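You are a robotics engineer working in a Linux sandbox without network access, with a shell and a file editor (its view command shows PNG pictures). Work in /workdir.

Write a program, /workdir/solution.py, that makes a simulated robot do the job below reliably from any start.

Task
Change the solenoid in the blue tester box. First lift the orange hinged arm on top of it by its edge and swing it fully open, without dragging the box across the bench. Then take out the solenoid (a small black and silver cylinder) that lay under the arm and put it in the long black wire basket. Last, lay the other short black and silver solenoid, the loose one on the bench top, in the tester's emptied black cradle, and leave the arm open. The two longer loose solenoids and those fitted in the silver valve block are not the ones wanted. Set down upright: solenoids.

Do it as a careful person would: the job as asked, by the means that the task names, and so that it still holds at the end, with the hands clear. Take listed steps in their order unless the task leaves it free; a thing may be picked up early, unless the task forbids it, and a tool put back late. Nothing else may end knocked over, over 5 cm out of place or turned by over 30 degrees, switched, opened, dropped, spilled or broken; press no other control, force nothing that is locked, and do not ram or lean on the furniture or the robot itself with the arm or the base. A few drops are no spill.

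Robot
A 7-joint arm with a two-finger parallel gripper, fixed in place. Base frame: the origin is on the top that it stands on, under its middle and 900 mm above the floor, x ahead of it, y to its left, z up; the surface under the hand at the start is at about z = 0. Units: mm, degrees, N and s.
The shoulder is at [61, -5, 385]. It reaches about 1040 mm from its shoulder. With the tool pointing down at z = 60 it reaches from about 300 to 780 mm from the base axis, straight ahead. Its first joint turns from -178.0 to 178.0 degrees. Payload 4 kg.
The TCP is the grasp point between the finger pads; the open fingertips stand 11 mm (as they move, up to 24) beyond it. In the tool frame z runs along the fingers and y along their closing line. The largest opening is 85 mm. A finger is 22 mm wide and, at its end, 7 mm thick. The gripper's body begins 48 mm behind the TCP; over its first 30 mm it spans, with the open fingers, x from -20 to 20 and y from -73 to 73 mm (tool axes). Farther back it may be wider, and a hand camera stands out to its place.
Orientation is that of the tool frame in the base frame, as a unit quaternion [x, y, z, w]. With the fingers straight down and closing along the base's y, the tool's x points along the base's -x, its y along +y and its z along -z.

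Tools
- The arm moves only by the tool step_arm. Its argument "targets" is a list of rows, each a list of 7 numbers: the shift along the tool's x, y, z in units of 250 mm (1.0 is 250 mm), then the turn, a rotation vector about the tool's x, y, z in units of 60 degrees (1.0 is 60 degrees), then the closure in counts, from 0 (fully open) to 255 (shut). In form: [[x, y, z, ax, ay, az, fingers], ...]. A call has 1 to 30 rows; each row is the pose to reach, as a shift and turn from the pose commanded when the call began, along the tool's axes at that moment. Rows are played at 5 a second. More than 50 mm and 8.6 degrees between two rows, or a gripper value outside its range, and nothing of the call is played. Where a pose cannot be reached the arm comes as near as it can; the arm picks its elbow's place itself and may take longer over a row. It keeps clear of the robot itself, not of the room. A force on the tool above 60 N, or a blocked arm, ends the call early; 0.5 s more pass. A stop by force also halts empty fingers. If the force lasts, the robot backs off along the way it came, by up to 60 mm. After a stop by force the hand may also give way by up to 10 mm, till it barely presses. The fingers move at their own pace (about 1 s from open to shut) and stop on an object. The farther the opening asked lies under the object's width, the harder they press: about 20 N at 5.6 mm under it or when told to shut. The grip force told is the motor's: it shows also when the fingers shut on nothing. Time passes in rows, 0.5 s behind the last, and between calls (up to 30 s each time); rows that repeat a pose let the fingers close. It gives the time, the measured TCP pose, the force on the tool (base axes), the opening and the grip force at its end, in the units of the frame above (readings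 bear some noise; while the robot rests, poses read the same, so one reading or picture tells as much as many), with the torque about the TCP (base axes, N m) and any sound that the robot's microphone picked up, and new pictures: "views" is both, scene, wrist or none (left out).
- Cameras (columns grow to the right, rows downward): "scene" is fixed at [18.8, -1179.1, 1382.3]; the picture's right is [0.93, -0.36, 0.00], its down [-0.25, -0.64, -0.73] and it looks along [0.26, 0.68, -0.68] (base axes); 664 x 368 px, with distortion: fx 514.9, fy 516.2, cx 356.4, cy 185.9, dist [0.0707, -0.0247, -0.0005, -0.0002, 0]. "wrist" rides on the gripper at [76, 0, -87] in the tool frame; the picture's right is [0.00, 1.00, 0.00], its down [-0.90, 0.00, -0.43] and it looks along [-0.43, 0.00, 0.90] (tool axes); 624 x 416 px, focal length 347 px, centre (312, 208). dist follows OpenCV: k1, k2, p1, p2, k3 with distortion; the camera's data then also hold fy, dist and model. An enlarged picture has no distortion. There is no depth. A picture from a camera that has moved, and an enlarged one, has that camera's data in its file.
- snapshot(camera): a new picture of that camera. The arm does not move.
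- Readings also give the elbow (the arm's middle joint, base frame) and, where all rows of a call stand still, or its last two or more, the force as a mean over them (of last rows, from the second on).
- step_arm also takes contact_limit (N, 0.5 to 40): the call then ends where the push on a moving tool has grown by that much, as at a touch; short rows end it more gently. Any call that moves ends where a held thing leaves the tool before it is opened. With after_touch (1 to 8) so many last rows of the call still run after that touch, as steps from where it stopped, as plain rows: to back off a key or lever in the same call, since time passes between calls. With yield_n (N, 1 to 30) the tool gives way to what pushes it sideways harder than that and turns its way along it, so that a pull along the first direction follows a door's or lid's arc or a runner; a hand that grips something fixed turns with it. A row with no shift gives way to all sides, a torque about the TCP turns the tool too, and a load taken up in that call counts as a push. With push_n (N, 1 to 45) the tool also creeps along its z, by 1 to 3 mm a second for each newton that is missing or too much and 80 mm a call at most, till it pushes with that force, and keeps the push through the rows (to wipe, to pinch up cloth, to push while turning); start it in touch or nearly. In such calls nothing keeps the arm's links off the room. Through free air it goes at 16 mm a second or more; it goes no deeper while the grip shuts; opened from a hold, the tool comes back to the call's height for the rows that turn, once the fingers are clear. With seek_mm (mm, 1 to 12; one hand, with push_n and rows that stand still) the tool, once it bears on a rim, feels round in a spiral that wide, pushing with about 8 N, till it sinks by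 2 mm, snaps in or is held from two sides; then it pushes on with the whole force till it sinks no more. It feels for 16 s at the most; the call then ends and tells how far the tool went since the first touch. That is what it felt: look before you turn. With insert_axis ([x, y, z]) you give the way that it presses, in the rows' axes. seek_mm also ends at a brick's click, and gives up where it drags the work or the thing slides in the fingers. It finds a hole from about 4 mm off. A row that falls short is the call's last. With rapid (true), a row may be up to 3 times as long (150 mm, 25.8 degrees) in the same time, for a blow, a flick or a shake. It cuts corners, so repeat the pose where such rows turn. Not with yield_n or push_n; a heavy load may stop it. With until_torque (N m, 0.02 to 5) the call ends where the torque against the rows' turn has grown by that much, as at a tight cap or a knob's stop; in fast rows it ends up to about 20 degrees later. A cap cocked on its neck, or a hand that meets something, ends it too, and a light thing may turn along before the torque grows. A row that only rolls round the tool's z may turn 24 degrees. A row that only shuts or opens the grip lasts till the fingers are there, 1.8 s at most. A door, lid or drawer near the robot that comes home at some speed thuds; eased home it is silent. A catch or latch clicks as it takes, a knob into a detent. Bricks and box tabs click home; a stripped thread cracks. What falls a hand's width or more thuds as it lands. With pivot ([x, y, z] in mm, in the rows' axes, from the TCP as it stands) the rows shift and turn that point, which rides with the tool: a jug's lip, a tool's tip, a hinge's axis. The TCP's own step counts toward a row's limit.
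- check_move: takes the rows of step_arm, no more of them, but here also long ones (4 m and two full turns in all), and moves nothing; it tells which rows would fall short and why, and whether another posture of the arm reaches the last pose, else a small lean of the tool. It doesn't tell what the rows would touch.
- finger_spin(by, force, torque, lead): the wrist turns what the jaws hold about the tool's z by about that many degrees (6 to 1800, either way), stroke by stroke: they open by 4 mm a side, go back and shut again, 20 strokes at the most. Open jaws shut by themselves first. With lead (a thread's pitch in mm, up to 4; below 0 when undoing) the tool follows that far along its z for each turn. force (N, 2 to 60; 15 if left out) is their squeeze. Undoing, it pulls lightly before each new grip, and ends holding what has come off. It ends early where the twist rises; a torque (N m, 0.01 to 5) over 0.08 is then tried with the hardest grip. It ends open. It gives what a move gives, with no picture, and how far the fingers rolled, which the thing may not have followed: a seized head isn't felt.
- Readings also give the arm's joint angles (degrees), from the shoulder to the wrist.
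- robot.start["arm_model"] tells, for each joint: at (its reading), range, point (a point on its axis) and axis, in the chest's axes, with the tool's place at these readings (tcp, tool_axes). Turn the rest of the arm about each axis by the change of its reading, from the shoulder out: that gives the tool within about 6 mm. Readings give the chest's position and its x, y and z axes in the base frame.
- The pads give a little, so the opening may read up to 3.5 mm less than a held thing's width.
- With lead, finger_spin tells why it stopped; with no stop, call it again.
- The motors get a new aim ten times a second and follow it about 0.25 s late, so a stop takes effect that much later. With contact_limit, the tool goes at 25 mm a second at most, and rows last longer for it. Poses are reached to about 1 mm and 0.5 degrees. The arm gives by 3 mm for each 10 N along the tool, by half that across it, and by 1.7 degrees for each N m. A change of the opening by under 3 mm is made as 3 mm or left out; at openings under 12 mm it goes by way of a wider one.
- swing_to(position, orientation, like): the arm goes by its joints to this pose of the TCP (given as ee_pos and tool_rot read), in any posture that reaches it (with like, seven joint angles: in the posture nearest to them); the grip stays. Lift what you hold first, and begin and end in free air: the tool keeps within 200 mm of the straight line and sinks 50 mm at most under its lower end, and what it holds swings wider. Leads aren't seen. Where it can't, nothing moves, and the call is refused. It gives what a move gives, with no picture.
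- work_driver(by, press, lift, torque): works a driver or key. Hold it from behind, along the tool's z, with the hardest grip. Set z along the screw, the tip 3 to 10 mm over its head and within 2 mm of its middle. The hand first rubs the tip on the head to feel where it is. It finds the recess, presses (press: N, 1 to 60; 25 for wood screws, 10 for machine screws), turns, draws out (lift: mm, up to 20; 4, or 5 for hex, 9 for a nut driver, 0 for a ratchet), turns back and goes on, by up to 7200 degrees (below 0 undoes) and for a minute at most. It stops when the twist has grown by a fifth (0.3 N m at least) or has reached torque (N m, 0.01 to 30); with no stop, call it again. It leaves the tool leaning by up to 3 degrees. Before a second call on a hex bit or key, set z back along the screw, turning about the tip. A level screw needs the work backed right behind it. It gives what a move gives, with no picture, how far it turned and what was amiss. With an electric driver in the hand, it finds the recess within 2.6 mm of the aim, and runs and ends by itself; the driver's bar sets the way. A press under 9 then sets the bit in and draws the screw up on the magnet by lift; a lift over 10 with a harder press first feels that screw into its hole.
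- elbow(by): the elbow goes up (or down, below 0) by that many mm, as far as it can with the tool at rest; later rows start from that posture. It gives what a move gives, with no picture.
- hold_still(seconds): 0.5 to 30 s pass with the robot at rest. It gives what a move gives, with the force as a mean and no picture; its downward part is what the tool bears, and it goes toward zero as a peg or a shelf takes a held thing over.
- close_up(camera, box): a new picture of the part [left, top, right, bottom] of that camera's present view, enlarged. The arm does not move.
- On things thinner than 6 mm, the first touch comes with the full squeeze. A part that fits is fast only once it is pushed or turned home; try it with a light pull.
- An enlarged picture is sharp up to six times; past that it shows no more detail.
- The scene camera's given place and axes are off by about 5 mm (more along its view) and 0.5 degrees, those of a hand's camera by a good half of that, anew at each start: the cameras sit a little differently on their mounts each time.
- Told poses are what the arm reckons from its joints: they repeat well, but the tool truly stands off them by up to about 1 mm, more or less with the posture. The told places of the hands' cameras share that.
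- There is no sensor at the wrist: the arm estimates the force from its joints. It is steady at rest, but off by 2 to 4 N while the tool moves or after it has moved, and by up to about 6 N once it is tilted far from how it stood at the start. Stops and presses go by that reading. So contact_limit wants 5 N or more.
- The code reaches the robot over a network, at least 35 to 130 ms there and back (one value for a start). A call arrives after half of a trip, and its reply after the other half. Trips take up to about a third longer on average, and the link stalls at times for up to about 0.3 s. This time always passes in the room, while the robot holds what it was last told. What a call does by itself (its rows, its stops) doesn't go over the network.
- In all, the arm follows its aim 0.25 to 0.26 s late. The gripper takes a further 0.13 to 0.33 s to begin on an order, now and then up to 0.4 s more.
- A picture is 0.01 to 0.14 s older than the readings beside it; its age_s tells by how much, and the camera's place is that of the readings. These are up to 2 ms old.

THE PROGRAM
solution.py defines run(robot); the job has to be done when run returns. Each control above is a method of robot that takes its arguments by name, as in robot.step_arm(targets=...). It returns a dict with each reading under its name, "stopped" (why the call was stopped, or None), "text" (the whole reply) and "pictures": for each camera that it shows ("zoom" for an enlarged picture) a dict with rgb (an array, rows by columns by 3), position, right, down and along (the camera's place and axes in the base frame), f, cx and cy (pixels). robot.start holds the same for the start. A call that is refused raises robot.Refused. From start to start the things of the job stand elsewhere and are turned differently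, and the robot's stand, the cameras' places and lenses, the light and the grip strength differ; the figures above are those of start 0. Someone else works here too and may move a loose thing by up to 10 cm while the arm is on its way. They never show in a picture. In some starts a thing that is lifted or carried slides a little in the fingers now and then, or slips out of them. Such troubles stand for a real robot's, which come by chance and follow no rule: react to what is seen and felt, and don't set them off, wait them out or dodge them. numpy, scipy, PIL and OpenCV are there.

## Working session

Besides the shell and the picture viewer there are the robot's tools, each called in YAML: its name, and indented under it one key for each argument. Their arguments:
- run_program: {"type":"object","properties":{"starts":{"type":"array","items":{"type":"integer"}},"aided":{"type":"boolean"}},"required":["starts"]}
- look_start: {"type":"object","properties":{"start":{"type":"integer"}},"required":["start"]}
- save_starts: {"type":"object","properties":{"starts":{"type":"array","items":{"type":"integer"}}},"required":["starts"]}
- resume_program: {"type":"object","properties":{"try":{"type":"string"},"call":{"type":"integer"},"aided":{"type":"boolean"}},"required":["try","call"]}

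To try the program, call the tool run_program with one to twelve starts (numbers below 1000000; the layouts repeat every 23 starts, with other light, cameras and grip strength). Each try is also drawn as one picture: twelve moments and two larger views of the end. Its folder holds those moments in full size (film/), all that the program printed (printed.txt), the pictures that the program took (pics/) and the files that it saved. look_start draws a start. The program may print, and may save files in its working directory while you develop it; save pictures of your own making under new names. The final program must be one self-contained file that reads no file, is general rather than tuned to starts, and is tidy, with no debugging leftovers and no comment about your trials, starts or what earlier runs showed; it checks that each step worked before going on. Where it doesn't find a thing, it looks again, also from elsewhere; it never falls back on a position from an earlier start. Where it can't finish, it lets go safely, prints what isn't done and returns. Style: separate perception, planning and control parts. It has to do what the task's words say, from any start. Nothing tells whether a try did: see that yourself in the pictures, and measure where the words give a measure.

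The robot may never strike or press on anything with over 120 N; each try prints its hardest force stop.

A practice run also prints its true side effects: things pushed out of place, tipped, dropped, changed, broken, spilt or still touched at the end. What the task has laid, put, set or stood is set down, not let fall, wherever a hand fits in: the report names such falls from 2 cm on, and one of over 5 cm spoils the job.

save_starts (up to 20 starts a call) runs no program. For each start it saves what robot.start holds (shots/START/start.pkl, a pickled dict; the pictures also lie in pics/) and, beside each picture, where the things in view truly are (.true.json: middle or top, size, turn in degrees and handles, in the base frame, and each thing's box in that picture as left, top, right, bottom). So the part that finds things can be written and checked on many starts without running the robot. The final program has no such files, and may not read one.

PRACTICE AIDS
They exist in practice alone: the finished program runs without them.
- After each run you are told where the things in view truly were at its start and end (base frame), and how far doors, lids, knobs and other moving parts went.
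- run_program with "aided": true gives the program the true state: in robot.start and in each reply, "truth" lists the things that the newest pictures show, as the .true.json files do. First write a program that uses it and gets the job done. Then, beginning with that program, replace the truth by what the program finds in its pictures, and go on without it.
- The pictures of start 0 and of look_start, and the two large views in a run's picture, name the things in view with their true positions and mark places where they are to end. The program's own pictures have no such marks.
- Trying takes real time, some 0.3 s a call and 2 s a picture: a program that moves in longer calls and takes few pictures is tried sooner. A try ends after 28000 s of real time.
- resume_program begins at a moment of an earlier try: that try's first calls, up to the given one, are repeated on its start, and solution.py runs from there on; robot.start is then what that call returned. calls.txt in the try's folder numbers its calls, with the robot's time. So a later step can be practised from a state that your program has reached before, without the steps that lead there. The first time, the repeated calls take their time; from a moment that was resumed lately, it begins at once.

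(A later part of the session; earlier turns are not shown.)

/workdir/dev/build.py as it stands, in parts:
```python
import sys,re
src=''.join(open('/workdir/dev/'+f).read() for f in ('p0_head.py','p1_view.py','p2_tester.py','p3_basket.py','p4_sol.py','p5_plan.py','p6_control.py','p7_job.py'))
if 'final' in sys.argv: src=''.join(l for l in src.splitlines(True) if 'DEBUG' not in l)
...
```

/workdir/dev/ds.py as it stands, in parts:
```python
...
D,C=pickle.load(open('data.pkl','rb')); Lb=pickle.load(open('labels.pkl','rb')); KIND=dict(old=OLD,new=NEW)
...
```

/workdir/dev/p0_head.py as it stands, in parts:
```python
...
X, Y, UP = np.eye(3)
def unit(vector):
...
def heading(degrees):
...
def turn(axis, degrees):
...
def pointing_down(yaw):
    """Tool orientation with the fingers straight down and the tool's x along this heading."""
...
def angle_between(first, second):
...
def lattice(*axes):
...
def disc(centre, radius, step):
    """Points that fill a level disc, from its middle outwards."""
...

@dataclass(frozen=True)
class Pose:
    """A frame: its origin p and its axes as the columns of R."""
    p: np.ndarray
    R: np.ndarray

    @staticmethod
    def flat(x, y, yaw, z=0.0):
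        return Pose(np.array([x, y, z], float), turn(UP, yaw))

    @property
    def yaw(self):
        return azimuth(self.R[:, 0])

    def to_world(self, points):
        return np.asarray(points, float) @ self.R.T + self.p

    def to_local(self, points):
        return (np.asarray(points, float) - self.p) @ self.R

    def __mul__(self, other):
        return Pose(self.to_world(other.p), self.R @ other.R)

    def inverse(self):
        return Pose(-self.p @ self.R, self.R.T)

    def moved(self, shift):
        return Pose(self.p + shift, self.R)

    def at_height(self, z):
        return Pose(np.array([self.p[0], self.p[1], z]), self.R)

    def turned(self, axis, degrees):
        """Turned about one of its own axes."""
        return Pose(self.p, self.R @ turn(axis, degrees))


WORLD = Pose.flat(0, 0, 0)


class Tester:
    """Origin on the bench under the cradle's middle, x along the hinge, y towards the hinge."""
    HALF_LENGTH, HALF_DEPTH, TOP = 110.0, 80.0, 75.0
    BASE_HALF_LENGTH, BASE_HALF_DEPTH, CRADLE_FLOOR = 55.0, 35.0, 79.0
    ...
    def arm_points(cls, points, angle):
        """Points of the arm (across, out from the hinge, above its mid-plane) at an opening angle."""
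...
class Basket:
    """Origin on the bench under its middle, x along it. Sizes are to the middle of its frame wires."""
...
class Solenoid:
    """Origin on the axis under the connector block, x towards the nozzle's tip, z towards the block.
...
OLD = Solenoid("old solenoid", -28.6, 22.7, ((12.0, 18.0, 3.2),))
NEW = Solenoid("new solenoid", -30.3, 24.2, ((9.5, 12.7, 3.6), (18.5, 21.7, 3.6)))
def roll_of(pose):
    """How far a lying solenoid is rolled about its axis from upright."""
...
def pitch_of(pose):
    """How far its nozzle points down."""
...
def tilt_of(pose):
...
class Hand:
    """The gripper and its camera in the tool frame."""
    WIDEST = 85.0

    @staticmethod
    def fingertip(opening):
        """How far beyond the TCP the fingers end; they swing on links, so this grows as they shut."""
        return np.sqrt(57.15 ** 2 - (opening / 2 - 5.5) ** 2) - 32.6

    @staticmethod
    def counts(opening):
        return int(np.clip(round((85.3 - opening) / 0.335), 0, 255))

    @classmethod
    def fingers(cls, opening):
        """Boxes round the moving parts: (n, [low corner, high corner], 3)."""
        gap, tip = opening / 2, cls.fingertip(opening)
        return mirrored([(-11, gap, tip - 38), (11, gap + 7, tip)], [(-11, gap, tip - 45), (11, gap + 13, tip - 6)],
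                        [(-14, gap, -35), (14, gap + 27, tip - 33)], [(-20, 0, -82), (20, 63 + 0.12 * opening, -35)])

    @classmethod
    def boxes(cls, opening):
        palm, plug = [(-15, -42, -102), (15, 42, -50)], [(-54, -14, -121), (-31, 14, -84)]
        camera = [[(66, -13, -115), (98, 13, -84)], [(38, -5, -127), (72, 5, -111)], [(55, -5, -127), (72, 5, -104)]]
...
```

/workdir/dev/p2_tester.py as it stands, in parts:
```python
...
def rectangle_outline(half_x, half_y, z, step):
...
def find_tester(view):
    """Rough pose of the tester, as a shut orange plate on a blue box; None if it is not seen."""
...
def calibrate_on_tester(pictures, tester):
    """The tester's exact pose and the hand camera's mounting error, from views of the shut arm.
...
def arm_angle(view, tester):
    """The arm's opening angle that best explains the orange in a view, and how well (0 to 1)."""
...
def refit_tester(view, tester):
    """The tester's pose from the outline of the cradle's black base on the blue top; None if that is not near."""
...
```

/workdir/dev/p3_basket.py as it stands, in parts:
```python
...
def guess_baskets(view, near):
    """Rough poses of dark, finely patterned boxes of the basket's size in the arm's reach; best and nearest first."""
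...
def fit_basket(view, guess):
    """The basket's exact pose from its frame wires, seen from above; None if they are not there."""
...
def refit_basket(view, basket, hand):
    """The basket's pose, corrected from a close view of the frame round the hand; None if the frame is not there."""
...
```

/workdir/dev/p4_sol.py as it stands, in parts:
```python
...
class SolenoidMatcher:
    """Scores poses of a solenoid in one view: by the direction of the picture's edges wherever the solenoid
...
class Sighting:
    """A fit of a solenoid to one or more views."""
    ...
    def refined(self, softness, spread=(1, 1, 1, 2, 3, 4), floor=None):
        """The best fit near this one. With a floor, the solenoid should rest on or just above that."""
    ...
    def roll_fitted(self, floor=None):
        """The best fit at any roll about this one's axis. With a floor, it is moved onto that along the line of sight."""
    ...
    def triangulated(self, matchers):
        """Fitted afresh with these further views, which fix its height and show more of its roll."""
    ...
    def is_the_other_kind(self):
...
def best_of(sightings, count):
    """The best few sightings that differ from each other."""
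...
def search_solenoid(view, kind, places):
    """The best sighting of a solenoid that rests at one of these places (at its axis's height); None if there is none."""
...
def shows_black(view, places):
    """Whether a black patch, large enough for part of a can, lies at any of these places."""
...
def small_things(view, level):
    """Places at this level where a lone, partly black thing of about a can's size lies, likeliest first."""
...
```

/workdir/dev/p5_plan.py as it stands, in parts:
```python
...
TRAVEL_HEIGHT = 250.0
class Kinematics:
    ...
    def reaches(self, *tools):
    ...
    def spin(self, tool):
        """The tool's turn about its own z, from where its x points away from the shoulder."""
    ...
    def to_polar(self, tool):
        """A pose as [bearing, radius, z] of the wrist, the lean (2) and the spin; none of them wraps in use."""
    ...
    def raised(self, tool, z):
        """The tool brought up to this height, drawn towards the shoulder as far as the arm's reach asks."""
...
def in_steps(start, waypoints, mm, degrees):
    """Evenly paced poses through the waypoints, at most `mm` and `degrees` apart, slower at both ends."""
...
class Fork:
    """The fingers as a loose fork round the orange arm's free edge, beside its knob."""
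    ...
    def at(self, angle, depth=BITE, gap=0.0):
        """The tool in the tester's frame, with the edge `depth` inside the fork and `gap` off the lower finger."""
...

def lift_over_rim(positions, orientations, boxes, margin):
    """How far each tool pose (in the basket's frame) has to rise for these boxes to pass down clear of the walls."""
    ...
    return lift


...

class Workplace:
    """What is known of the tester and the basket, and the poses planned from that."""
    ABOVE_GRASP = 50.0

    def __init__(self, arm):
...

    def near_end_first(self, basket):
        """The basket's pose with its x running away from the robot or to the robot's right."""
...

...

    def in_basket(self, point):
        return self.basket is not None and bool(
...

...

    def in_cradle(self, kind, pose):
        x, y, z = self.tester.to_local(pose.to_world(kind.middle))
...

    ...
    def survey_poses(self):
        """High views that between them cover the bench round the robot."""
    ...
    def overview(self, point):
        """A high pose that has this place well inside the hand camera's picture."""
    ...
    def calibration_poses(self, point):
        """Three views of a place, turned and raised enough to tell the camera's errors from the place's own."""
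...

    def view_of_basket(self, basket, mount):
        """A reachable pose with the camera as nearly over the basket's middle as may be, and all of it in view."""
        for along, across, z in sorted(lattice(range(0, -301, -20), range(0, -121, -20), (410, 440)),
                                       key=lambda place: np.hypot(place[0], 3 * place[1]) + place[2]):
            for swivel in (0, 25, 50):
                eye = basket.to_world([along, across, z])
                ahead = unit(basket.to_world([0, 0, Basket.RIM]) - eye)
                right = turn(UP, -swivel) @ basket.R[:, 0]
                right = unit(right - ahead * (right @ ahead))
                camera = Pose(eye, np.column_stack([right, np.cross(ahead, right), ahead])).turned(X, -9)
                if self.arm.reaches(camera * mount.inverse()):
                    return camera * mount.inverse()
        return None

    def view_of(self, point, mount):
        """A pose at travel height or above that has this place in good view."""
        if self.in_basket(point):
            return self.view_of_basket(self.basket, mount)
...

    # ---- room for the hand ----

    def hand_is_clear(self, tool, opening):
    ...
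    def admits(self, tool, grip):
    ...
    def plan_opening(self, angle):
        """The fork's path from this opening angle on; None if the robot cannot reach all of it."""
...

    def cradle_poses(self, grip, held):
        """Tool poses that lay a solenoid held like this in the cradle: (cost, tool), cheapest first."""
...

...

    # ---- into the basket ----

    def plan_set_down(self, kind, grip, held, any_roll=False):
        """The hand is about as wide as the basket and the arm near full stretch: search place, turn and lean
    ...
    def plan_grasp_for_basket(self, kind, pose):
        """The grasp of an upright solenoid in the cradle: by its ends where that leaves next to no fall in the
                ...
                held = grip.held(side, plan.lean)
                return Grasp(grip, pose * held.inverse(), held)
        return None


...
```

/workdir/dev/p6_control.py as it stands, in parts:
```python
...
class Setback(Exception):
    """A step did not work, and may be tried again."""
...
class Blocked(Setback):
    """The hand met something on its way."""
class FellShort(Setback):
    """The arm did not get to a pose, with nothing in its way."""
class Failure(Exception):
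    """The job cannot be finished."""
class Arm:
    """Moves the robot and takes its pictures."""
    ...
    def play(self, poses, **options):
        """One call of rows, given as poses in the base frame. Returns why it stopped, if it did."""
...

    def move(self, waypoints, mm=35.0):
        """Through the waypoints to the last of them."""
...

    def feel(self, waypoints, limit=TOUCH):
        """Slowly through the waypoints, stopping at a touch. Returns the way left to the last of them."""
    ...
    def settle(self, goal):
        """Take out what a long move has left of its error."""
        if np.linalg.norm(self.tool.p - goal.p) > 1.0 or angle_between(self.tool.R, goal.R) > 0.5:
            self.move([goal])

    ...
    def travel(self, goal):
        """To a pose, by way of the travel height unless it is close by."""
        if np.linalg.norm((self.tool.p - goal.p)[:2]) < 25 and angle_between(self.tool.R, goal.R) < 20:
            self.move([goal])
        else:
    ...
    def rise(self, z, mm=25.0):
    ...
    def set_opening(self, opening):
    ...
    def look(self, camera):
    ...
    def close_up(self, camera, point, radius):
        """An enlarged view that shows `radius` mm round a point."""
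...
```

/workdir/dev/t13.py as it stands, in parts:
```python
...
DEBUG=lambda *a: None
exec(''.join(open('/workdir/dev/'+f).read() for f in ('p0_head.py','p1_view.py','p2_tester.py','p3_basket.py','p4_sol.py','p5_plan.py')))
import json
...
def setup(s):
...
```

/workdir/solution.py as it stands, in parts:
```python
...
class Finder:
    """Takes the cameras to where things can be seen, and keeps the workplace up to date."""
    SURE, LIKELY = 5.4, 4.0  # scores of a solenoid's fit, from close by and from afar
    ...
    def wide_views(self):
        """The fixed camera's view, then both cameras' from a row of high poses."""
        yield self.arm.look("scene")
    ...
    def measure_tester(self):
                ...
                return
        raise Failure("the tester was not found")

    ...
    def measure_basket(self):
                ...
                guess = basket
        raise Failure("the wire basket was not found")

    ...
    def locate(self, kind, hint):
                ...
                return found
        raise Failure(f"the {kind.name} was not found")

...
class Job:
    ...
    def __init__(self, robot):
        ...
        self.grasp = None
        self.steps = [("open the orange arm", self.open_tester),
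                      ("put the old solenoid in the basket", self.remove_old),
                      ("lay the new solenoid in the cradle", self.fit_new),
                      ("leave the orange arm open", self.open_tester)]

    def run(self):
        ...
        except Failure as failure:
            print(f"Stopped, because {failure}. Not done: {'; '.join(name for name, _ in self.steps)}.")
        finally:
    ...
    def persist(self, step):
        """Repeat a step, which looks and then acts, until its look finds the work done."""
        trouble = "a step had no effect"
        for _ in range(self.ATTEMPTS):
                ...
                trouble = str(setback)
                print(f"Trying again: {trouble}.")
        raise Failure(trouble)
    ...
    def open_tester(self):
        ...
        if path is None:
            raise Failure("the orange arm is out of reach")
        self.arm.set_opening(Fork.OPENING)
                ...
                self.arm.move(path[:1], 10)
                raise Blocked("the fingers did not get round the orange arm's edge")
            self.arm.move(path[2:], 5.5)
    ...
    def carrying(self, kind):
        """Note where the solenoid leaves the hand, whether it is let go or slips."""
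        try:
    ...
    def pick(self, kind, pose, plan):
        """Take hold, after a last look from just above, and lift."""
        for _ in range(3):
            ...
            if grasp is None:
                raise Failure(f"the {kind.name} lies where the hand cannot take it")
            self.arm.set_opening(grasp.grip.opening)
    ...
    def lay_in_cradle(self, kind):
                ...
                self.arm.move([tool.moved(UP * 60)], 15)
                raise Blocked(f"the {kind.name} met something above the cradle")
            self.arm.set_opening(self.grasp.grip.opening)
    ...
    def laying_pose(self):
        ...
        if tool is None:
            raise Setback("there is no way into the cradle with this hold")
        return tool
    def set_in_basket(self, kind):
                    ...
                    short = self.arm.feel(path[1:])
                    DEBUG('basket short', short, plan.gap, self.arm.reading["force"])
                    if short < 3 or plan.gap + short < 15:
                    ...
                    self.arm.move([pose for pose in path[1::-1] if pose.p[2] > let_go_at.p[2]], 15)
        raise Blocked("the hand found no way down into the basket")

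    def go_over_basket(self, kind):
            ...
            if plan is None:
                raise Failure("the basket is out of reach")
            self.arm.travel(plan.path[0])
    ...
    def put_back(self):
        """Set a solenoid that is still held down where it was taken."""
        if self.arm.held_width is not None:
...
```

```bash
cd /workdir/dev; python - <<'EOF'
s=open('p5_plan.py').read()
a=s.index("@dataclass(frozen=True)\nclass Grip:"); b=s.index("def lift_over_rim")
s=s[:a]+'''@dataclass(frozen=True)
class Grip:
    """A way to hold a solenoid."""
    centre: float         # along the solenoid, midway between the pads
    width: float
    hold: float           # from the TCP out to the solenoid's axis
    across: bool = False  # whether the fingers close across its axis, not along it

    @staticmethod
    def by_ends(kind):
        """The hand can lean far to either side, and so roll the solenoid upright."""
        return Grip(kind.middle[0], kind.length, Hand.fingertip(kind.length) - 5)

    @staticmethod
    def by_block(kind):
        """Less firm than by the ends, but the solenoid hangs out beyond the fingertips."""
        return Grip(0.0, kind.BLOCK_LENGTH, Hand.fingertip(kind.BLOCK_LENGTH) + kind.RADIUS + 1)

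    @staticmethod
    def by_can(kind):
        """For a solenoid with an end that the fingers cannot get at."""
        return Grip(-18.5, 2 * kind.RADIUS, Hand.fingertip(2 * kind.RADIUS) - 5, across=True)

    @property
    def opening(self):
        return self.width + 14

    def held(self, side, lean):
        """The solenoid's pose in the tool frame, with the hand leaning about its axis; `side` says which way round."""
        R = turn(UP, 90 * self.across) @ turn(Y, lean) @ np.column_stack([side * Y, side * X, -UP])
        return Pose(UP * self.hold - R[:, 0] * self.centre, R)


@dataclass(frozen=True)
class SetDown:
    """A way into the basket: waypoints from above the rim down, and the gap left under the solenoid."""
    path: list
    gap: float
    pitch: float
    lean: float

    def moved(self, shift):
        return replace(self, path=[pose.moved(shift) for pose in self.path])


@dataclass(frozen=True)
class Grasp:
    grip: Grip
    tool: Pose
    held: Pose
    set_down: SetDown = None

    def following(self, planned, seen):
        """Carried over to a slightly different pose of the solenoid, keeping the hand's lean."""
        swing, centre = turn(UP, seen.yaw - planned.yaw), X * self.grip.centre
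        return replace(self, tool=Pose(seen.to_world(centre) + swing @ (self.tool.p - planned.to_world(centre)),
                                       swing @ self.tool.R))


'''+s[b:]
a=s.index("@dataclass(frozen=True)\nclass SetDown:",s.index("def lift_over_rim")); b=s.index("class Workplace")
s=s[:a]+s[b:]

a=s.index("    def in_basket("); b=s.index("    def in_cradle(")
s=s[:a]+'''    def in_basket(self, points):
        if self.basket is None:
            return False
        return (np.abs(self.basket.to_local(points)[..., :2]) < (Basket.HALF_LENGTH, Basket.HALF_WIDTH)).all(-1)

    def over_tester(self, points, half_size=(Tester.HALF_LENGTH, Tester.HALF_DEPTH)):
        return (np.abs(self.tester.to_local(points)[..., :2]) < half_size).all(-1)

    def resting(self, points):
        """The points at the height of the axis of a solenoid that lies there."""
        on_base = self.over_tester(points, (Tester.BASE_HALF_LENGTH, Tester.BASE_HALF_DEPTH))
        floor = np.select([on_base, self.over_tester(points), self.in_basket(points)],
                          [Tester.CRADLE_FLOOR, Tester.TOP, Basket.FLOOR])
        return points * [1, 1, 0] + UP * (floor[..., None] + Solenoid.RADIUS)

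'''+s[b:]

a=s.index("    def view_of_basket("); b=s.index("    def view_of(")
s=s[:a]+'''    def view_of_basket(self, basket, mount):
        """A reachable pose with the camera as nearly over the basket's middle as may be, and all of it in view."""
        rim = basket.to_world(rectangle_outline(Basket.HALF_LENGTH, Basket.HALF_WIDTH, Basket.RIM, 90))
        for place in sorted(lattice(range(0, -301, -20), range(0, -121, -20), (410, 440, 470)),
                            key=lambda place: np.hypot(place[0], 3 * place[1]) + place[2]):
            eye = basket.to_world(place)
            ahead = unit(rim.mean(0) - eye)
            for swivel, dip in itertools.product((0, 25, 50), (9, 3)):
                right = turn(UP, -swivel) @ basket.R[:, 0]
                right = unit(right - ahead * (right @ ahead))
                camera = Pose(eye, np.column_stack([right, np.cross(ahead, right), ahead])).turned(X, -dip)
                seen = camera.to_local(rim)
                if (np.abs(seen[:, :2] / seen[:, 2:]) < Hand.FIELD_OF_VIEW).all() and self.arm.reaches(camera * mount.inverse()):
                    return camera * mount.inverse()
        return None

'''+s[b:]
s=s.replace('''    # ---- room for the hand ----
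''','''    def side_views(self, pose):
        """Poses that show a solenoid from either side."""
        height = max(pose.p[2] + 110, Basket.RIM + 36)
        for side in (90, -90):
            tools = (Pose(pose.at_height(height).p + heading(yaw) * (height - pose.p[2]) / 4, pointing_down(yaw))
                     for yaw in pose.yaw + side + np.array([0, 25, -25]))
            yield from itertools.islice((tool for tool in tools if self.arm.reaches(tool, self.arm.raised(tool, TRAVEL_HEIGHT))
                                         and self.hand_is_clear(tool, Hand.WIDEST)), 1)

    def search_views(self, point, mount):
        """Where to look for a solenoid that went missing at this point: (pose, middle of the area, its radius)."""
        areas = [(point, 150)] + [(thing.p, radius) for thing, radius in ((self.tester, 150), (self.basket, 150))
                                  if np.linalg.norm((thing.p - point)[:2]) < 350]
        views = [(self.view_of(middle, mount), middle, radius) for middle, radius in areas] + [(self.overview(point), point, 290)]
        return [view for view in views if view[0] is not None and self.arm.reaches(view[0])]

    # ---- room for the hand ----
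''')

a=s.index("    def cradle_poses("); b=s.index("    # ---- into the basket")
s=s[:a]+'''    def cradle_poses(self, held):
        """Tool poses that lay a solenoid held like this in the cradle: (cost, tool), cheapest first."""
        end, roll = lattice((0, 180), range(-180, 180, 5)).T
        axes = self.tester.R @ Rotation.from_euler("ZX", np.column_stack([end, roll]), degrees=True).as_matrix()
        lean = np.degrees(np.arccos(np.clip(-axes[:, 2] @ held.R[2], -1, 1)))
        costs = 4 * np.abs(roll) + 0.3 * lean + 3 * np.maximum(lean - 35, 0) + end / 36
        for index in np.argsort(costs):
            for gap in (0.5, 3.0) if lean[index] <= self.MOST_LEAN else ():
                middle = self.tester.to_world(UP * (Tester.CRADLE_FLOOR + Solenoid.RADIUS + gap))
                yield costs[index], Pose(middle - axes[index] @ NEW.middle, axes[index]) * held.inverse()

    def plan_laying(self, grip, held):
        """(cost, tool) of the best way into the cradle; the tool is None if there is none."""
        return next((option for option in self.cradle_poses(held) if self.admits(option[1], grip)), (np.inf, None))

    def grasps(self, kind, pose):
        """Ways to take a solenoid as it lies: (cost, grasp). Off the tester, things unseen may stand close by."""
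        free_lean = 35 if self.over_tester(pose.p) else 20
        for grip, leans, tips in ((Grip.by_ends(kind), range(-50, 51, 5), range(-15, 16, 5)),
                                  (Grip.by_can(kind), range(-20, 21, 10), range(-40, 41, 10))):
            centre = pose.to_world(X * grip.centre)
            for side, lean, tip in itertools.product((1, -1), leans, tips):
                held = grip.held(side, lean + side * roll_of(pose))
                square = pose * held.inverse()
                swing = turn(square.R[:, int(grip.across)], tip)
                tool = Pose(centre + swing @ (square.p - centre), swing @ square.R)
                slant = np.degrees(np.arccos(np.clip(-tool.R[2, 2], -1, 1)))
                cost = (0.3 * slant + 5 * max(slant - free_lean, 0) + (150 if grip.across else 3 * abs(tip))
                        + 0.2 * max(abs(self.arm.spin(tool)) - 120, 0))
                yield cost, Grasp(grip, tool, tool.inverse() * pose if grip.across else held)

    def plan_grasp_for_cradle(self, kind, pose, missed):
        """The grasp from which the solenoid can be laid in the cradle most nearly upright, unlike any that missed."""
        options = [(cost + 120 * sum(np.linalg.norm(grasp.tool.p - tool.p) < 15 and angle_between(grasp.tool.R, tool.R) < 25
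                                     for tool in missed), next(self.cradle_poses(grasp.held), [np.inf])[0], grasp)
                   for cost, grasp in self.grasps(kind, pose)]
        best, best_cost = None, np.inf
        for cost, least_laying_cost, grasp in sorted(options, key=lambda option: option[0] + option[1]):
            if cost + least_laying_cost >= best_cost:
                break
            if self.admits(grasp.tool, grasp.grip):
                cost += self.plan_laying(grasp.grip, grasp.held)[0]
                if cost < best_cost:
                    best, best_cost = grasp, cost
        DEBUG('grasp', best_cost, best and best.grip.width, best and self.arm.to_polar(best.tool)[3:])
        return best

'''+s[b:]
s=s.replace("    ABOVE_GRASP = 50.0\n","    ABOVE_GRASP, MOST_LEAN = 50.0, 50.0\n")
s=s.replace("return Grasp(grip, pose * held.inverse(), held)\n        return None","return Grasp(grip, pose * held.inverse(), held, plan)\n        return None")
open('p5_plan.py','w').write(s)
s=open('p0_head.py').read()
s=s.replace("    WIDEST = 85.0\n","    WIDEST = 85.0\n    FIELD_OF_VIEW = (0.85, 0.56)  # tangents of the half angles\n")
open('p0_head.py','w').write(s)

s=open('p6_control.py').read()
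a=s.index("    def move("); b=s.index("    def feel(")
s=s[:a]+'''    def is_at(self, pose, mm, degrees):
        return np.linalg.norm(self.tool.p - pose.p) < mm and angle_between(self.tool.R, pose.R) < degrees

    def move(self, waypoints, mm=35.0):
        """Through the waypoints to the last of them."""
        poses = in_steps(self.tool, waypoints, mm, 7.5)
        for first in range(0, len(poses), self.ROWS_PER_CALL):
            part = poses[first:first + self.ROWS_PER_CALL]
            stopped = self.play(part)
            if not stopped and not self.is_at(part[-1], 6, 3) and self.is_at(part[-1], 30, 10):
                DEBUG('lag', self.tool.p, part[-1].p, self.reading["joint angles"], self.reading["force"])
                stopped = self.play(in_steps(self.tool, part[-1:], 10, 3))
            if stopped:
                raise Blocked("the hand met something")
            if not self.is_at(part[-1], 9, 4):
                DEBUG('short', self.tool.p, part[-1].p, self.reading["joint angles"], self.reading["force"])
                raise FellShort("the arm could not get there")

'''+s[b:]
s=s.replace("        if np.linalg.norm(self.tool.p - goal.p) > 1.0 or angle_between(self.tool.R, goal.R) > 0.5:\n","        if not self.is_at(goal, 1.0, 0.5):\n")
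s=s.replace("""        if np.linalg.norm((self.tool.p - goal.p)[:2]) < 25 and angle_between(self.tool.R, goal.R) < 20:
""","""        if self.is_at(goal, 1.0, 0.5):
            return
        if self.is_at(goal.at_height(self.tool.p[2]), 25, 20):
""")
open('p6_control.py','w').write(s)
EOF
cat > p7_job.py <<'EOF'
# ======================================================================================
# The job
# ======================================================================================

class Finder:
    """Takes the cameras to where things can be seen, and keeps the workplace up to date."""

    def __init__(self, arm, place):
        self.arm, self.place = arm, place

    def wide_views(self):
        """The fixed camera's view, then both cameras' from a row of high poses."""
        yield self.arm.look("scene")
        for pose in self.place.survey_poses():
            self.arm.travel(pose)
            yield self.arm.look("wrist")
            yield self.arm.look("scene")

    # ---- the tester ----

    def measure_tester(self):
        plate_middle = Tester.arm_points([0, Tester.ARM_LENGTH / 2, Tester.ARM_HALF_THICKNESS], 0)
        for view in self.wide_views():
            rough = find_tester(view)
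            if rough is None:
                continue
            self.arm.swing(self.place.overview(rough.to_world(plate_middle)))
            rough = find_tester(self.arm.look("wrist")) or rough
            point, pictures = rough.to_world(plate_middle), []
            for pose in self.place.calibration_poses(point):
                self.arm.move([pose])
                pictures.append(self.arm.close_up("wrist", point, 70).picture)
            tester, error, misfit = calibrate_on_tester(pictures, rough)
            DEBUG('tester', tester.p[:2], tester.yaw, error, misfit)
            if misfit < 0.6:
                self.place.tester, self.arm.camera_error = tester, error
                return
        raise Failure("the tester was not found")

    def follow_tester(self):
        """Look at the tester from above, follow it if it has been shifted, and return its arm's opening angle."""
        tester = self.place.tester
        for pose in (self.place.view_of(tester.p, self.arm.mount), self.place.overview(tester.p)):
            self.arm.travel(pose)
            view = self.arm.look("wrist")
            seen = refit_tester(view, tester)
            if seen is not None and not is_near(seen, tester, 2, 1.5):
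                tester = seen
            angle, overlap = arm_angle(view, tester)
            DEBUG('arm', angle, overlap)
            if overlap > 0.55:
                self.place.tester = tester
                return angle
        raise Failure("the tester is no longer to be seen")

    def arm_is_at(self, angle):
        """From beside the orange arm: is it where it was seen from above?"""
        seen, overlap = arm_angle(self.arm.look("wrist"), self.place.tester)
        DEBUG('arm beside', seen, overlap)
        return abs(seen - angle) < 10 and overlap > 0.6

    def cradle_is_in_place(self):
        seen = refit_tester(self.arm.look("wrist"), self.place.tester)
        return seen is not None and is_near(seen, self.place.tester, 3, 2)

    # ---- the basket ----

    def measure_basket(self):
        known, near = [self.place.basket] if self.place.basket else [], self.place.tester.p
        for guess in itertools.chain(known, (guess for view in self.wide_views() for guess in guess_baskets(view, near))):
            for _ in range(2):
                pose = self.place.view_of_basket(self.place.near_end_first(guess), self.arm.mount)
                if pose is None:
                    break
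                self.arm.travel(pose)
                view = self.arm.look("wrist")
                basket = next(filter(None, (fit_basket(view, each) for each in [guess] + guess_baskets(view, guess.p))), None)
                if basket is None:
                    break
                if np.linalg.norm(basket.p - guess.p) < 50:
                    self.place.basket = self.place.near_end_first(basket)
                    return
                guess = basket
        raise Failure("the wire basket was not found")

    def basket_is_in_place(self):
        """From just above the basket: is it where it was measured? Takes up what error there is."""
        seen = refit_basket(self.arm.look("wrist"), self.place.basket, self.arm.tool.p)
        self.place.basket = seen or self.place.basket
        return seen is not None

    # ---- the solenoids ----

    def matcher_at(self, point, radius):
        return SolenoidMatcher(self.arm.close_up("wrist", point, radius), point)

    def search(self, camera, kind, point, radius):
        """A likely sighting within `radius` of a point, from where the camera stands; None if there is none."""
        view = self.arm.close_up(camera, self.place.resting(point), radius + 38)
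        seen = search_solenoid(view, kind, self.place.resting(disc(point, radius, 3)))
        if seen: DEBUG('fit', camera, kind.name[:3], radius, seen.pose.p, seen.pose.yaw, pitch_of(seen.pose), roll_of(seen.pose), seen.score)
        if seen is None or seen.score < Sighting.LIKELY:
            return None
        if self.place.in_basket(seen.pose.p):
            return seen if kind is OLD else None
        return None if seen.is_the_other_kind() else seen

    def best_places(self, camera, kind, points, radius):
        """Where close-ups round these points show something like this solenoid, best first."""
        found = []
        for seen in filter(None, (self.search(camera, kind, point, radius) for point in points)):
            found.append(seen)
            if seen.score > Sighting.SURE + 3:
                break
        return [seen.pose.p for seen in best_of(found, 2)]

    def likely_places(self, kind, hint):
        """Places worth a close look: first at and round the hint, if there is one, then all over the bench."""
        if hint is not None:
            yield hint
            for pose, middle, radius in self.place.search_views(hint, self.arm.mount):
                self.arm.travel(pose)
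                view = self.arm.look("wrist")
                tiles = [tile for tile in disc(middle, radius, 70) if shows_black(view, self.place.resting(disc(tile, 60, 3)))]
                yield from self.best_places("wrist", kind, tiles, 50)
        for view in self.wide_views():
            yield from self.best_places("wrist" if view.hand else "scene", kind, small_things(view, Solenoid.RADIUS), 24)

    def inspect(self, kind, point):
        """A sure sighting near a point, from above and, unless it is plainly upright, from both sides; or None."""
        above = self.place.view_of(point, self.arm.mount)
        if above is None or not self.place.arm.reaches(above):
            return None
        self.arm.travel(above)
        seen = self.search("wrist", kind, point, 35)
        if seen is None or seen.plainly_upright:
            return seen
        if self.place.in_basket(seen.pose.p) and tilt_of(seen.pose) < 12:
            return seen
        matchers = []
        for pose in self.place.side_views(seen.pose):
            self.arm.travel(pose)
            matchers.append(self.matcher_at(seen.pose.to_world(kind.middle), 50))
        if matchers:
            seen = seen.triangulated(matchers)
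            DEBUG('sides', len(matchers), seen.pose.p, seen.pose.yaw, pitch_of(seen.pose), roll_of(seen.pose), seen.score)
        return seen if seen.score > Sighting.LIKELY else None

    def locate(self, kind, hint):
        for point in self.likely_places(kind, hint):
            seen = self.inspect(kind, point)
            if seen is not None:
                return seen
        raise Failure(f"the {kind.name} was not found")

    def confirm(self, seen):
        """The sighting made more exact by a look from just above, if the solenoid is still there."""
        matcher = self.matcher_at(seen.pose.to_world(seen.kind.middle), 45)
        now = replace(seen, matchers=(matcher,)).refined(0.9).refined(0.4)
        DEBUG('confirm', now.pose.p, now.pose.yaw, pitch_of(now.pose), roll_of(now.pose), now.score)
        if now.score < Sighting.LIKELY - 4 or not is_near(now.pose, seen.pose, 8, 25):
            raise Setback(f"the {seen.kind.name} is no longer where it was")
        now = replace(now, matchers=(*seen.matchers, matcher)).refined(0.6).refined(0.4)
        DEBUG('  joint', now.pose.p, now.pose.yaw, pitch_of(now.pose), roll_of(now.pose), now.score)
        return now

    def in_hand(self, kind, held):
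        """The solenoid's pose in the tool frame: `held` itself unless the hand camera shows that it has slid."""
        expected = self.arm.tool * held
        seen = Sighting(kind, expected, 0.0, (self.matcher_at(expected.to_world(kind.middle), 40),))
        seen = seen.refined(0.9, (1, 2.5, 3, 3, 5, 8)).refined(0.4)
        rolled = seen.roll_fitted()
        DEBUG('in hand', expected.to_local(seen.pose.p), Rotation.from_matrix(expected.R.T @ seen.pose.R).as_rotvec(degrees=True), seen.score, 'rolled', angle_between(rolled.pose.R, expected.R), rolled.score)
        seen = rolled if rolled.score > seen.score + 3 else seen
        if seen.score < Sighting.SURE or is_near(seen.pose, expected, 3, 9):
            return held
        return self.arm.tool.inverse() * seen.pose


class Job:
    ATTEMPTS, UPRIGHT = 16, 14.0

    def __init__(self, robot):
        self.arm = Arm(robot)
        self.place = Workplace(self.arm.kinematics)
        self.finder = Finder(self.arm, self.place)
        self.last_seen = {OLD: None, NEW: None}
        self.grasp, self.missed = None, []
        self.basket_in_doubt, self.basket_surveys = True, 0
        self.shortcomings = []
        self.steps = [("open the orange arm", self.open_tester),
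                      ("put the old solenoid in the basket", self.remove_old),
                      ("lay the new solenoid in the cradle", self.fit_new),
                      ("leave the orange arm open", self.open_tester)]

    def run(self):
        try:
            while self.steps:
                self.persist(self.steps[0][1])
                self.steps.pop(0)
        except Failure as failure:
            print(f"Stopped, because {failure}.")
        finally:
            self.withdraw()
        left = self.shortcomings + [name for name, _ in self.steps]
        print(f"Not done: {'; '.join(left)}." if left else
              "Done: the old solenoid is in the basket, the new one in the cradle, and the orange arm is open.")

    def persist(self, step):
        """Repeat a step, which looks and then acts, until its look finds the work done."""
        trouble = "a step had no effect"
        for _ in range(self.ATTEMPTS):
            try:
                self.put_back()
                if step():
                    return
            except Setback as setback:
                trouble = str(setback)
                print(f"Trying again: {trouble}.")
                DEBUG('SETBACK', trouble)
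        raise Failure(trouble)

    # ---- the steps: each returns True once it sees that its work is done ----

    def open_tester(self):
        if self.place.tester is None:
            self.finder.measure_tester()
        angle = self.finder.follow_tester()
        if angle > Tester.ARM_OPEN - 8:
            return True
        angle = angle if angle > 10 else 0.0
        path = self.place.plan_opening(angle)
        if path is None:
            raise Failure("the orange arm is out of reach")
        self.arm.set_opening(Fork.OPENING)
        self.arm.travel(path[0].moved(UP * 40))
        try:
            if not self.finder.arm_is_at(angle):
                raise Setback("the orange arm is no longer where it was")
            self.arm.move(path[:1], 20)
            if self.arm.feel(path[1:2]) > 4:
                self.arm.move(path[:1], 10)
                raise Blocked("the fingers did not get round the orange arm's edge")
            self.arm.move(path[2:], 5.5)
        finally:
            self.arm.rise(self.arm.tool.p[2] + 70)
            self.arm.set_opening(Hand.WIDEST)
        return False

    def remove_old(self):
        if self.basket_in_doubt:
            self.finder.measure_basket()
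            self.basket_in_doubt, self.basket_surveys = False, self.basket_surveys + 1
        seen = self.look_for(OLD)
        upright = tilt_of(seen.pose) < self.UPRIGHT
        if upright and self.place.in_cradle(OLD, seen.pose):
            grasp = self.place.plan_grasp_for_basket(OLD, seen.pose)
            if grasp is None:
                raise Failure("the basket is out of reach")
            self.pick(seen, grasp)
            self.set_in_basket(OLD)
            return False
        if self.place.in_basket(seen.pose.p):
            if upright:
                return True
            if len(self.missed) > 1 or self.place.plan_grasp_for_cradle(OLD, seen.pose, self.missed) is None:
                self.shortcomings.append("stand the old solenoid upright in the basket, where the hand cannot take it")
                return True
        self.bring_to_cradle(seen)
        return False

    def fit_new(self):
        seen = self.look_for(NEW)
        if tilt_of(seen.pose) < self.UPRIGHT and self.place.in_cradle(NEW, seen.pose):
            return True
        self.bring_to_cradle(seen)
        return False

    # ---- handling a solenoid ----

    def look_for(self, kind):
        self.arm.rise(TRAVEL_HEIGHT)
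        self.arm.set_opening(Hand.WIDEST)
        hint = self.last_seen[kind]
        seen = self.finder.locate(kind, self.place.tester.p if hint is None and kind is OLD else hint)
        self.last_seen[kind] = seen.pose.p
        return seen

    @contextlib.contextmanager
    def carrying(self, kind):
        """Note where the solenoid leaves the hand, whether it is let go or slips."""
        try:
            yield
        finally:
            if self.arm.held_width is None:
                self.last_seen[kind] = (self.arm.tool * self.grasp.held).p

    def pick(self, seen, grasp):
        """Take hold, after a last look from just above, and lift."""
        self.arm.set_opening(grasp.grip.opening)
        self.arm.travel(grasp.tool.moved(UP * Workplace.ABOVE_GRASP))
        self.grasp = grasp.following(seen.pose, self.finder.confirm(seen).pose)
        above = self.grasp.tool.moved(UP * Workplace.ABOVE_GRASP)
        try:
            self.arm.move([above], 20)
            if self.arm.feel([self.grasp.tool]) > 3:
                raise Blocked(f"the fingers met something beside the {seen.kind.name}")
            self.arm.grip(grasp.grip.width)
        except Setback:
            self.missed.append(self.grasp.tool)
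            self.let_go(above)
            raise
        self.missed = []
        with self.carrying(seen.kind):
            self.arm.move([above], 12)

    def let_go(self, way_out):
        self.arm.set_opening(self.grasp.grip.opening)
        self.arm.move([way_out], 15)

    def bring_to_cradle(self, seen):
        """Lay the solenoid in the cradle, as nearly upright as one hold allows."""
        kind, grasp = seen.kind, self.place.plan_grasp_for_cradle(seen.kind, seen.pose, self.missed)
        if grasp is None:
            raise Failure(f"the {kind.name} lies where the hand cannot take it")
        self.pick(seen, grasp)
        with self.carrying(kind):
            self.arm.travel(self.laying_pose().moved(UP * 90))
            if not self.finder.cradle_is_in_place():
                self.finder.follow_tester()
            self.grasp = replace(self.grasp, held=self.finder.in_hand(kind, self.grasp.held))
            tool = self.laying_pose()
            self.arm.travel(tool.moved(UP * Workplace.ABOVE_GRASP))
            self.arm.move([tool.moved(UP * 22)], 20)
            short = self.arm.feel([tool.moved(-UP)])
            DEBUG('cradle short', short, roll_of(tool * self.grasp.held), self.arm.reading["force"])
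            if short > (8 if abs(roll_of(tool * self.grasp.held)) < 50 else 15):
                self.arm.move([tool.moved(UP * Workplace.ABOVE_GRASP)], 15)
                raise Blocked(f"the {kind.name} met something above the cradle")
            self.arm.set_opening(self.grasp.grip.opening)
        self.let_go(tool.moved(UP * Workplace.ABOVE_GRASP))

    def laying_pose(self):
        tool = self.place.plan_laying(self.grasp.grip, self.grasp.held)[1]
        if tool is None:
            raise Setback("there is no way into the cradle with this hold")
        return tool

    def set_in_basket(self, kind):
        with self.carrying(kind):
            for offset in (0, 2.5, -2.5):
                plan = self.go_over_basket(kind).moved(self.place.basket.R[:, 1] * offset)
                try:
                    self.arm.move(plan.path[:1], 15)
                    short = self.arm.feel(plan.path[1:])
                    DEBUG('basket short', short, plan.gap, self.arm.reading["force"])
                    if short < 3 or plan.gap + short < 15:
                        self.arm.set_opening(self.grasp.grip.opening)
                        return
                finally:
                    self.arm.move([self.arm.tool] + [pose for pose in plan.path[1::-1] if pose.p[2] > self.arm.tool.p[2]], 15)
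        raise Blocked("the hand found no way down into the basket")

    def go_over_basket(self, kind):
        """Bring the held solenoid just above the rim; returns the way down, fitted to what is seen there."""
        for _ in range(3):
            grasp, planned_for = self.grasp, self.place.basket
            self.arm.travel(grasp.set_down.path[0])
            if not self.finder.basket_is_in_place() and self.basket_surveys < 3:
                self.basket_in_doubt = True
                raise Setback("the basket is no longer where it was")
            held, shift = self.finder.in_hand(kind, grasp.held), self.place.basket.p - planned_for.p
            if held is grasp.held and np.linalg.norm(shift) < 4:
                self.grasp = replace(grasp, set_down=grasp.set_down.moved(shift))
                return self.grasp.set_down
            plan = self.place.plan_set_down(kind, grasp.grip, held)
            if plan is None or abs(roll_of(plan.path[-1] * held)) > 9 or plan.gap > grasp.set_down.gap + 6:
                raise Setback(f"the {kind.name} cannot be set down upright with this hold")
            self.grasp = replace(grasp, held=held, set_down=plan)
        raise Setback("the basket or the hold looks different each time")

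    # ---- leaving things safe ----

    def put_back(self):
        """Set a solenoid that is still held down where it was taken."""
        if self.arm.held_width is not None:
            above = self.grasp.tool.moved(UP * Workplace.ABOVE_GRASP)
            self.arm.travel(above)
            self.arm.feel([self.grasp.tool])
            self.let_go(above)

    def withdraw(self):
        with contextlib.suppress(Setback):
            self.put_back()
        with contextlib.suppress(Setback):
            self.arm.rise(TRAVEL_HEIGHT + 50)


def run(robot):
    Job(robot).run()
EOF
python - <<'EOF'
s=open('/workdir/dev/p0_head.py').read()
s=s.replace("WORLD = Pose.flat(0, 0, 0)\n",'''WORLD = Pose.flat(0, 0, 0)


def is_near(first, second, mm, degrees):
    return np.linalg.norm(first.p - second.p) < mm and angle_between(first.R, second.R) < degrees
''')
open('/workdir/dev/p0_head.py','w').write(s)
s=open('/workdir/dev/p6_control.py').read()
s=s.replace("        return np.linalg.norm(self.tool.p - pose.p) < mm and angle_between(self.tool.R, pose.R) < degrees\n","        return is_near(self.tool, pose, mm, degrees)\n")
open('/workdir/dev/p6_control.py','w').write(s)
EOF
cat > t14.py <<'EOF'
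from t13 import *
import t13
msgs=[]; t13.DEBUG=lambda *a: msgs.append(a)
for s in range(23):
    K,W,T,mount=setup(s); W.basket=W.near_end_first(W.basket); msgs.clear(); t0=time.time()
    v=W.view_of_basket(W.basket,mount); t1=time.time()
    L=T['lock-up solenoid']; N=Pose.flat(*L['centre'][:2],L['yaw'],12); h=W.plan_grasp_for_cradle(NEW,N,[]); c,lay=W.plan_laying(h.grip,h.held); t2=time.time()
    r=[]
    for pose in (N.turned(X,108),W.tester*Pose.flat(3,0,0,91).turned(X,60),W.tester*Pose.flat(3,0,0,91).turned(X,-60),W.tester*Pose.flat(3,0,0,97).turned(Y,-16).turned(X,180),W.tester*Pose.flat(30,-35,-80,96).turned(Y,30),W.tester*Pose.flat(0,-97,0,12),W.tester*Pose.flat(0,-118,-90,12)):
        g=W.plan_grasp_for_cradle(NEW,pose,[]); r.append(g and (int(g.grip.width),round(roll_of(W.plan_laying(g.grip,g.held)[1]*g.held))))
    print(s,'view',v and W.basket.to_local((v*mount).p).round(),round(t1-t0,1),'new',K.to_polar(h.tool)[3:].round(),round(c),K.to_polar(lay)[3:].round(),round(t2-t1,1),r,round(time.time()-t2,1),len(list(W.side_views(N))),len(list(W.side_views(W.tester.at_height(91)))))
EOF
export OMP_NUM_THREADS=1 OPENBLAS_NUM_THREADS=1; time python t14.py
```

```text
0 view [ -0.   0. 410.] 0.0 new [-4.  9. 23.] 8 [   3.   -9. -160.] 0.1 [(54, 60), (54, 10), (54, -15), (54, 115), (54, 0), None, None] 1.0 2 2
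1 view [ -0.   0. 410.] 0.0 new [  0.  -0. -78.] 0 [   0.   -0. -142.] 0.1 [(54, 40), (54, 0), (54, 0), (54, 105), (54, 0), None, None] 1.0 2 2
2 view [-40.   0. 410.] 0.0 new [-5.  9. 29.] 3 [   7.   -7. -137.] 0.1 [(54, 40), (54, 0), (54, 0), (54, 105), (54, 0), None, None] 1.0 2 2
3 view [-60.  -0. 410.] 0.0 new [  3.   4. -33.] 1 [   3.   -4. -144.] 0.1 [(54, 40), (54, 0), (54, 0), (54, 100), (54, 0), None, None] 1.0 2 2
4 view [-40.  -0. 410.] 0.0 new [  -4.    3. -126.] 1 [  -3.    4. -143.] 0.1 [(54, 45), (54, 0), (54, 0), (54, 100), (54, 0), None, None] 1.0 2 2
5 view [  0.   0. 410.] 0.0 new [  -8.    6. -124.] 3 [  -3.   10. -165.] 0.1 [(54, 60), (54, 10), (54, -15), (54, 115), (54, 0), None, None] 1.0 2 2
6 view [-40.  -0. 410.] 0.0 new [10. -0. 88.] 3 [ 7. -7. 47.] 0.1 [(54, 50), (54, 0), (54, 0), (54, 100), (54, 0), None, None] 1.0 2 2
7 view [-40.   0. 410.] 0.0 new [ 12.   9. -55.] 10 [  10.  -11. -139.] 0.1 [(54, 30), (54, 0), (54, 0), (54, 100), (54, 0), None, None] 1.1 2 2
8 view [-60.  -0. 410.] 0.0 new [ 13.   8. -57.] 5 [  11.  -11. -135.] 0.1 [(54, 55), (54, 0), (54, 0), (54, 105), (54, 0), None, None] 1.1 2 2
9 view [-40.   0. 410.] 0.0 new [   0.   -0. -104.] 0 [   0.   -0. -146.] 0.1 [(54, 40), (54, 0), (54, 0), (54, 100), (54, 0), None, None] 1.0 2 2
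10 view [  0.   0. 410.] 0.0 new [-2.  5. 18.] 1 [   3.   -4. -145.] 0.1 [(54, 40), (54, 0), (54, 0), (54, 110), (54, 0), None, None] 1.0 2 2
11 view [  0.   0. 410.] 0.0 new [  0.  -0. -61.] 0 [   0.   -0. -142.] 0.1 [(54, 40), (54, 0), (54, 0), (54, 105), (54, 0), None, None] 1.0 2 2
12 view [  0.   0. 410.] 0.0 new [-0. 15.  1.] 10 [  11.  -11. -135.] 0.1 [(54, 75), (54, 0), (54, 0), (54, 105), (54, 0), None, None] 1.0 1 2
13 view [-60.   0. 410.] 0.0 new [ 0. -0. 71.] 0 [   0.   -0. -137.] 0.1 [(54, 40), (54, 0), (54, 0), (54, 100), (54, 0), None, None] 1.0 2 2
14 view [  0.   0. 410.] 0.0 new [ 0. -0. 46.] 0 [   0.   -0. -142.] 0.1 [(54, 40), (54, 0), (54, 0), (54, 105), (54, 0), None, None] 1.0 2 2
15 view [  0.   0. 410.] 0.0 new [  1.   5. -12.] 1 [   3.   -4. -140.] 0.1 [(54, 55), (54, 0), (54, 0), (54, 105), (54, 0), None, None] 1.1 2 2
16 view [  0.   0. 410.] 0.0 new [  0.  -0. -44.] 0 [   0.   -0. -154.] 0.1 [(54, 60), (54, 10), (54, -20), (54, 120), (54, 0), None, None] 1.2 2 2
17 view [-60.   0. 410.] 0.0 new [  9.   4. 115.] 3 [ 7. -7. 43.] 0.1 [(54, 40), (54, 0), (54, 0), (54, 105), (54, 0), None, None] 1.2 2 2
18 view [-60.   0. 410.] 0.0 new [ 0. -0. 27.] 5 [   0.   -0. -137.] 0.1 [(54, 50), (54, 0), (54, 0), (54, 100), (54, 0), None, None] 1.2 2 2
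19 view [  0.   0. 410.] 0.0 new [ 0. -0. -8.] 0 [   0.   -0. -146.] 0.1 [(54, 55), (54, 0), (54, 0), (54, 100), (54, 0), None, None] 1.1 2 2
20 view [  0.   0. 410.] 0.0 new [ 4. -4. 45.] 1 [ 3. -4. 40.] 0.1 [(54, 40), (54, 0), (54, 0), (54, 105), (54, 0), None, None] 1.1 2 2
21 view [  0.   0. 410.] 0.0 new [ 2. -5. 18.] 1 [ 4. -4. 45.] 0.1 [(54, 30), (54, 0), (54, 0), (54, 100), (54, 0), None, None] 1.0 2 2
22 view [-40.   0. 410.] 0.0 new [  7.   7. 132.] 3 [  -5.    9. -149.] 0.1 [(54, 40), (54, 0), (54, 0), (54, 100), (54, 0), None, None] 1.0 2 2
real	0m27.689s
user	0m27.478s
sys	0m0.067s
```

```bash
cd /workdir/dev; python - <<'EOF'
from ds import *
e=C[0]; t=Pose(*e['tester'])
for k in ('tester on key','test key','solenoid tester','solenoid tester plug'):
    x=e['T'][k]; print(k,t.to_local(x.get('centre') or x.get('top')),x)
EOF
python lg.py 2 1.2 013_start1:3,12,22,79
```

```text
tester on key [ 38.7 -81.5  35. ] {'name': 'tester on key', 'centre': [480.0, -29.0, 35.0], 'handles': [[479.0, -30.0, 35.0]], 'moves': 'slides', 'axis': [0.71, 0.71, 0.0], 'now': -0.0, 'shut_open': [0.0, 2.0]}
test key [ 79. -81.  35.] {'name': 'test key', 'centre': [509.0, -57.0, 35.0], 'handles': [[507.0, -58.0, 35.0]], 'moves': 'slides', 'axis': [0.71, 0.71, 0.0], 'now': -0.0, 'shut_open': [0.0, 2.0]}
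solenoid tester [-1.2  0.1 60. ] {'name': 'solenoid tester', 'centre': [509.0, 57.0, 60.0], 'size': [220.0, 160.0, 119.0], 'yaw': -45.0, 'tilt': 0, 'foot_top_z': [0.0, 119.0]}
solenoid tester plug [-39.3 293.  200. ] {'name': 'solenoid tester plug', 'centre': [688.0, 292.0, 200.0], 'size': [36.0, 40.0, 43.0], 'yaw': -45.0, 'tilt': 90, 'foot_top_z': [180.0, 220.0]}
```

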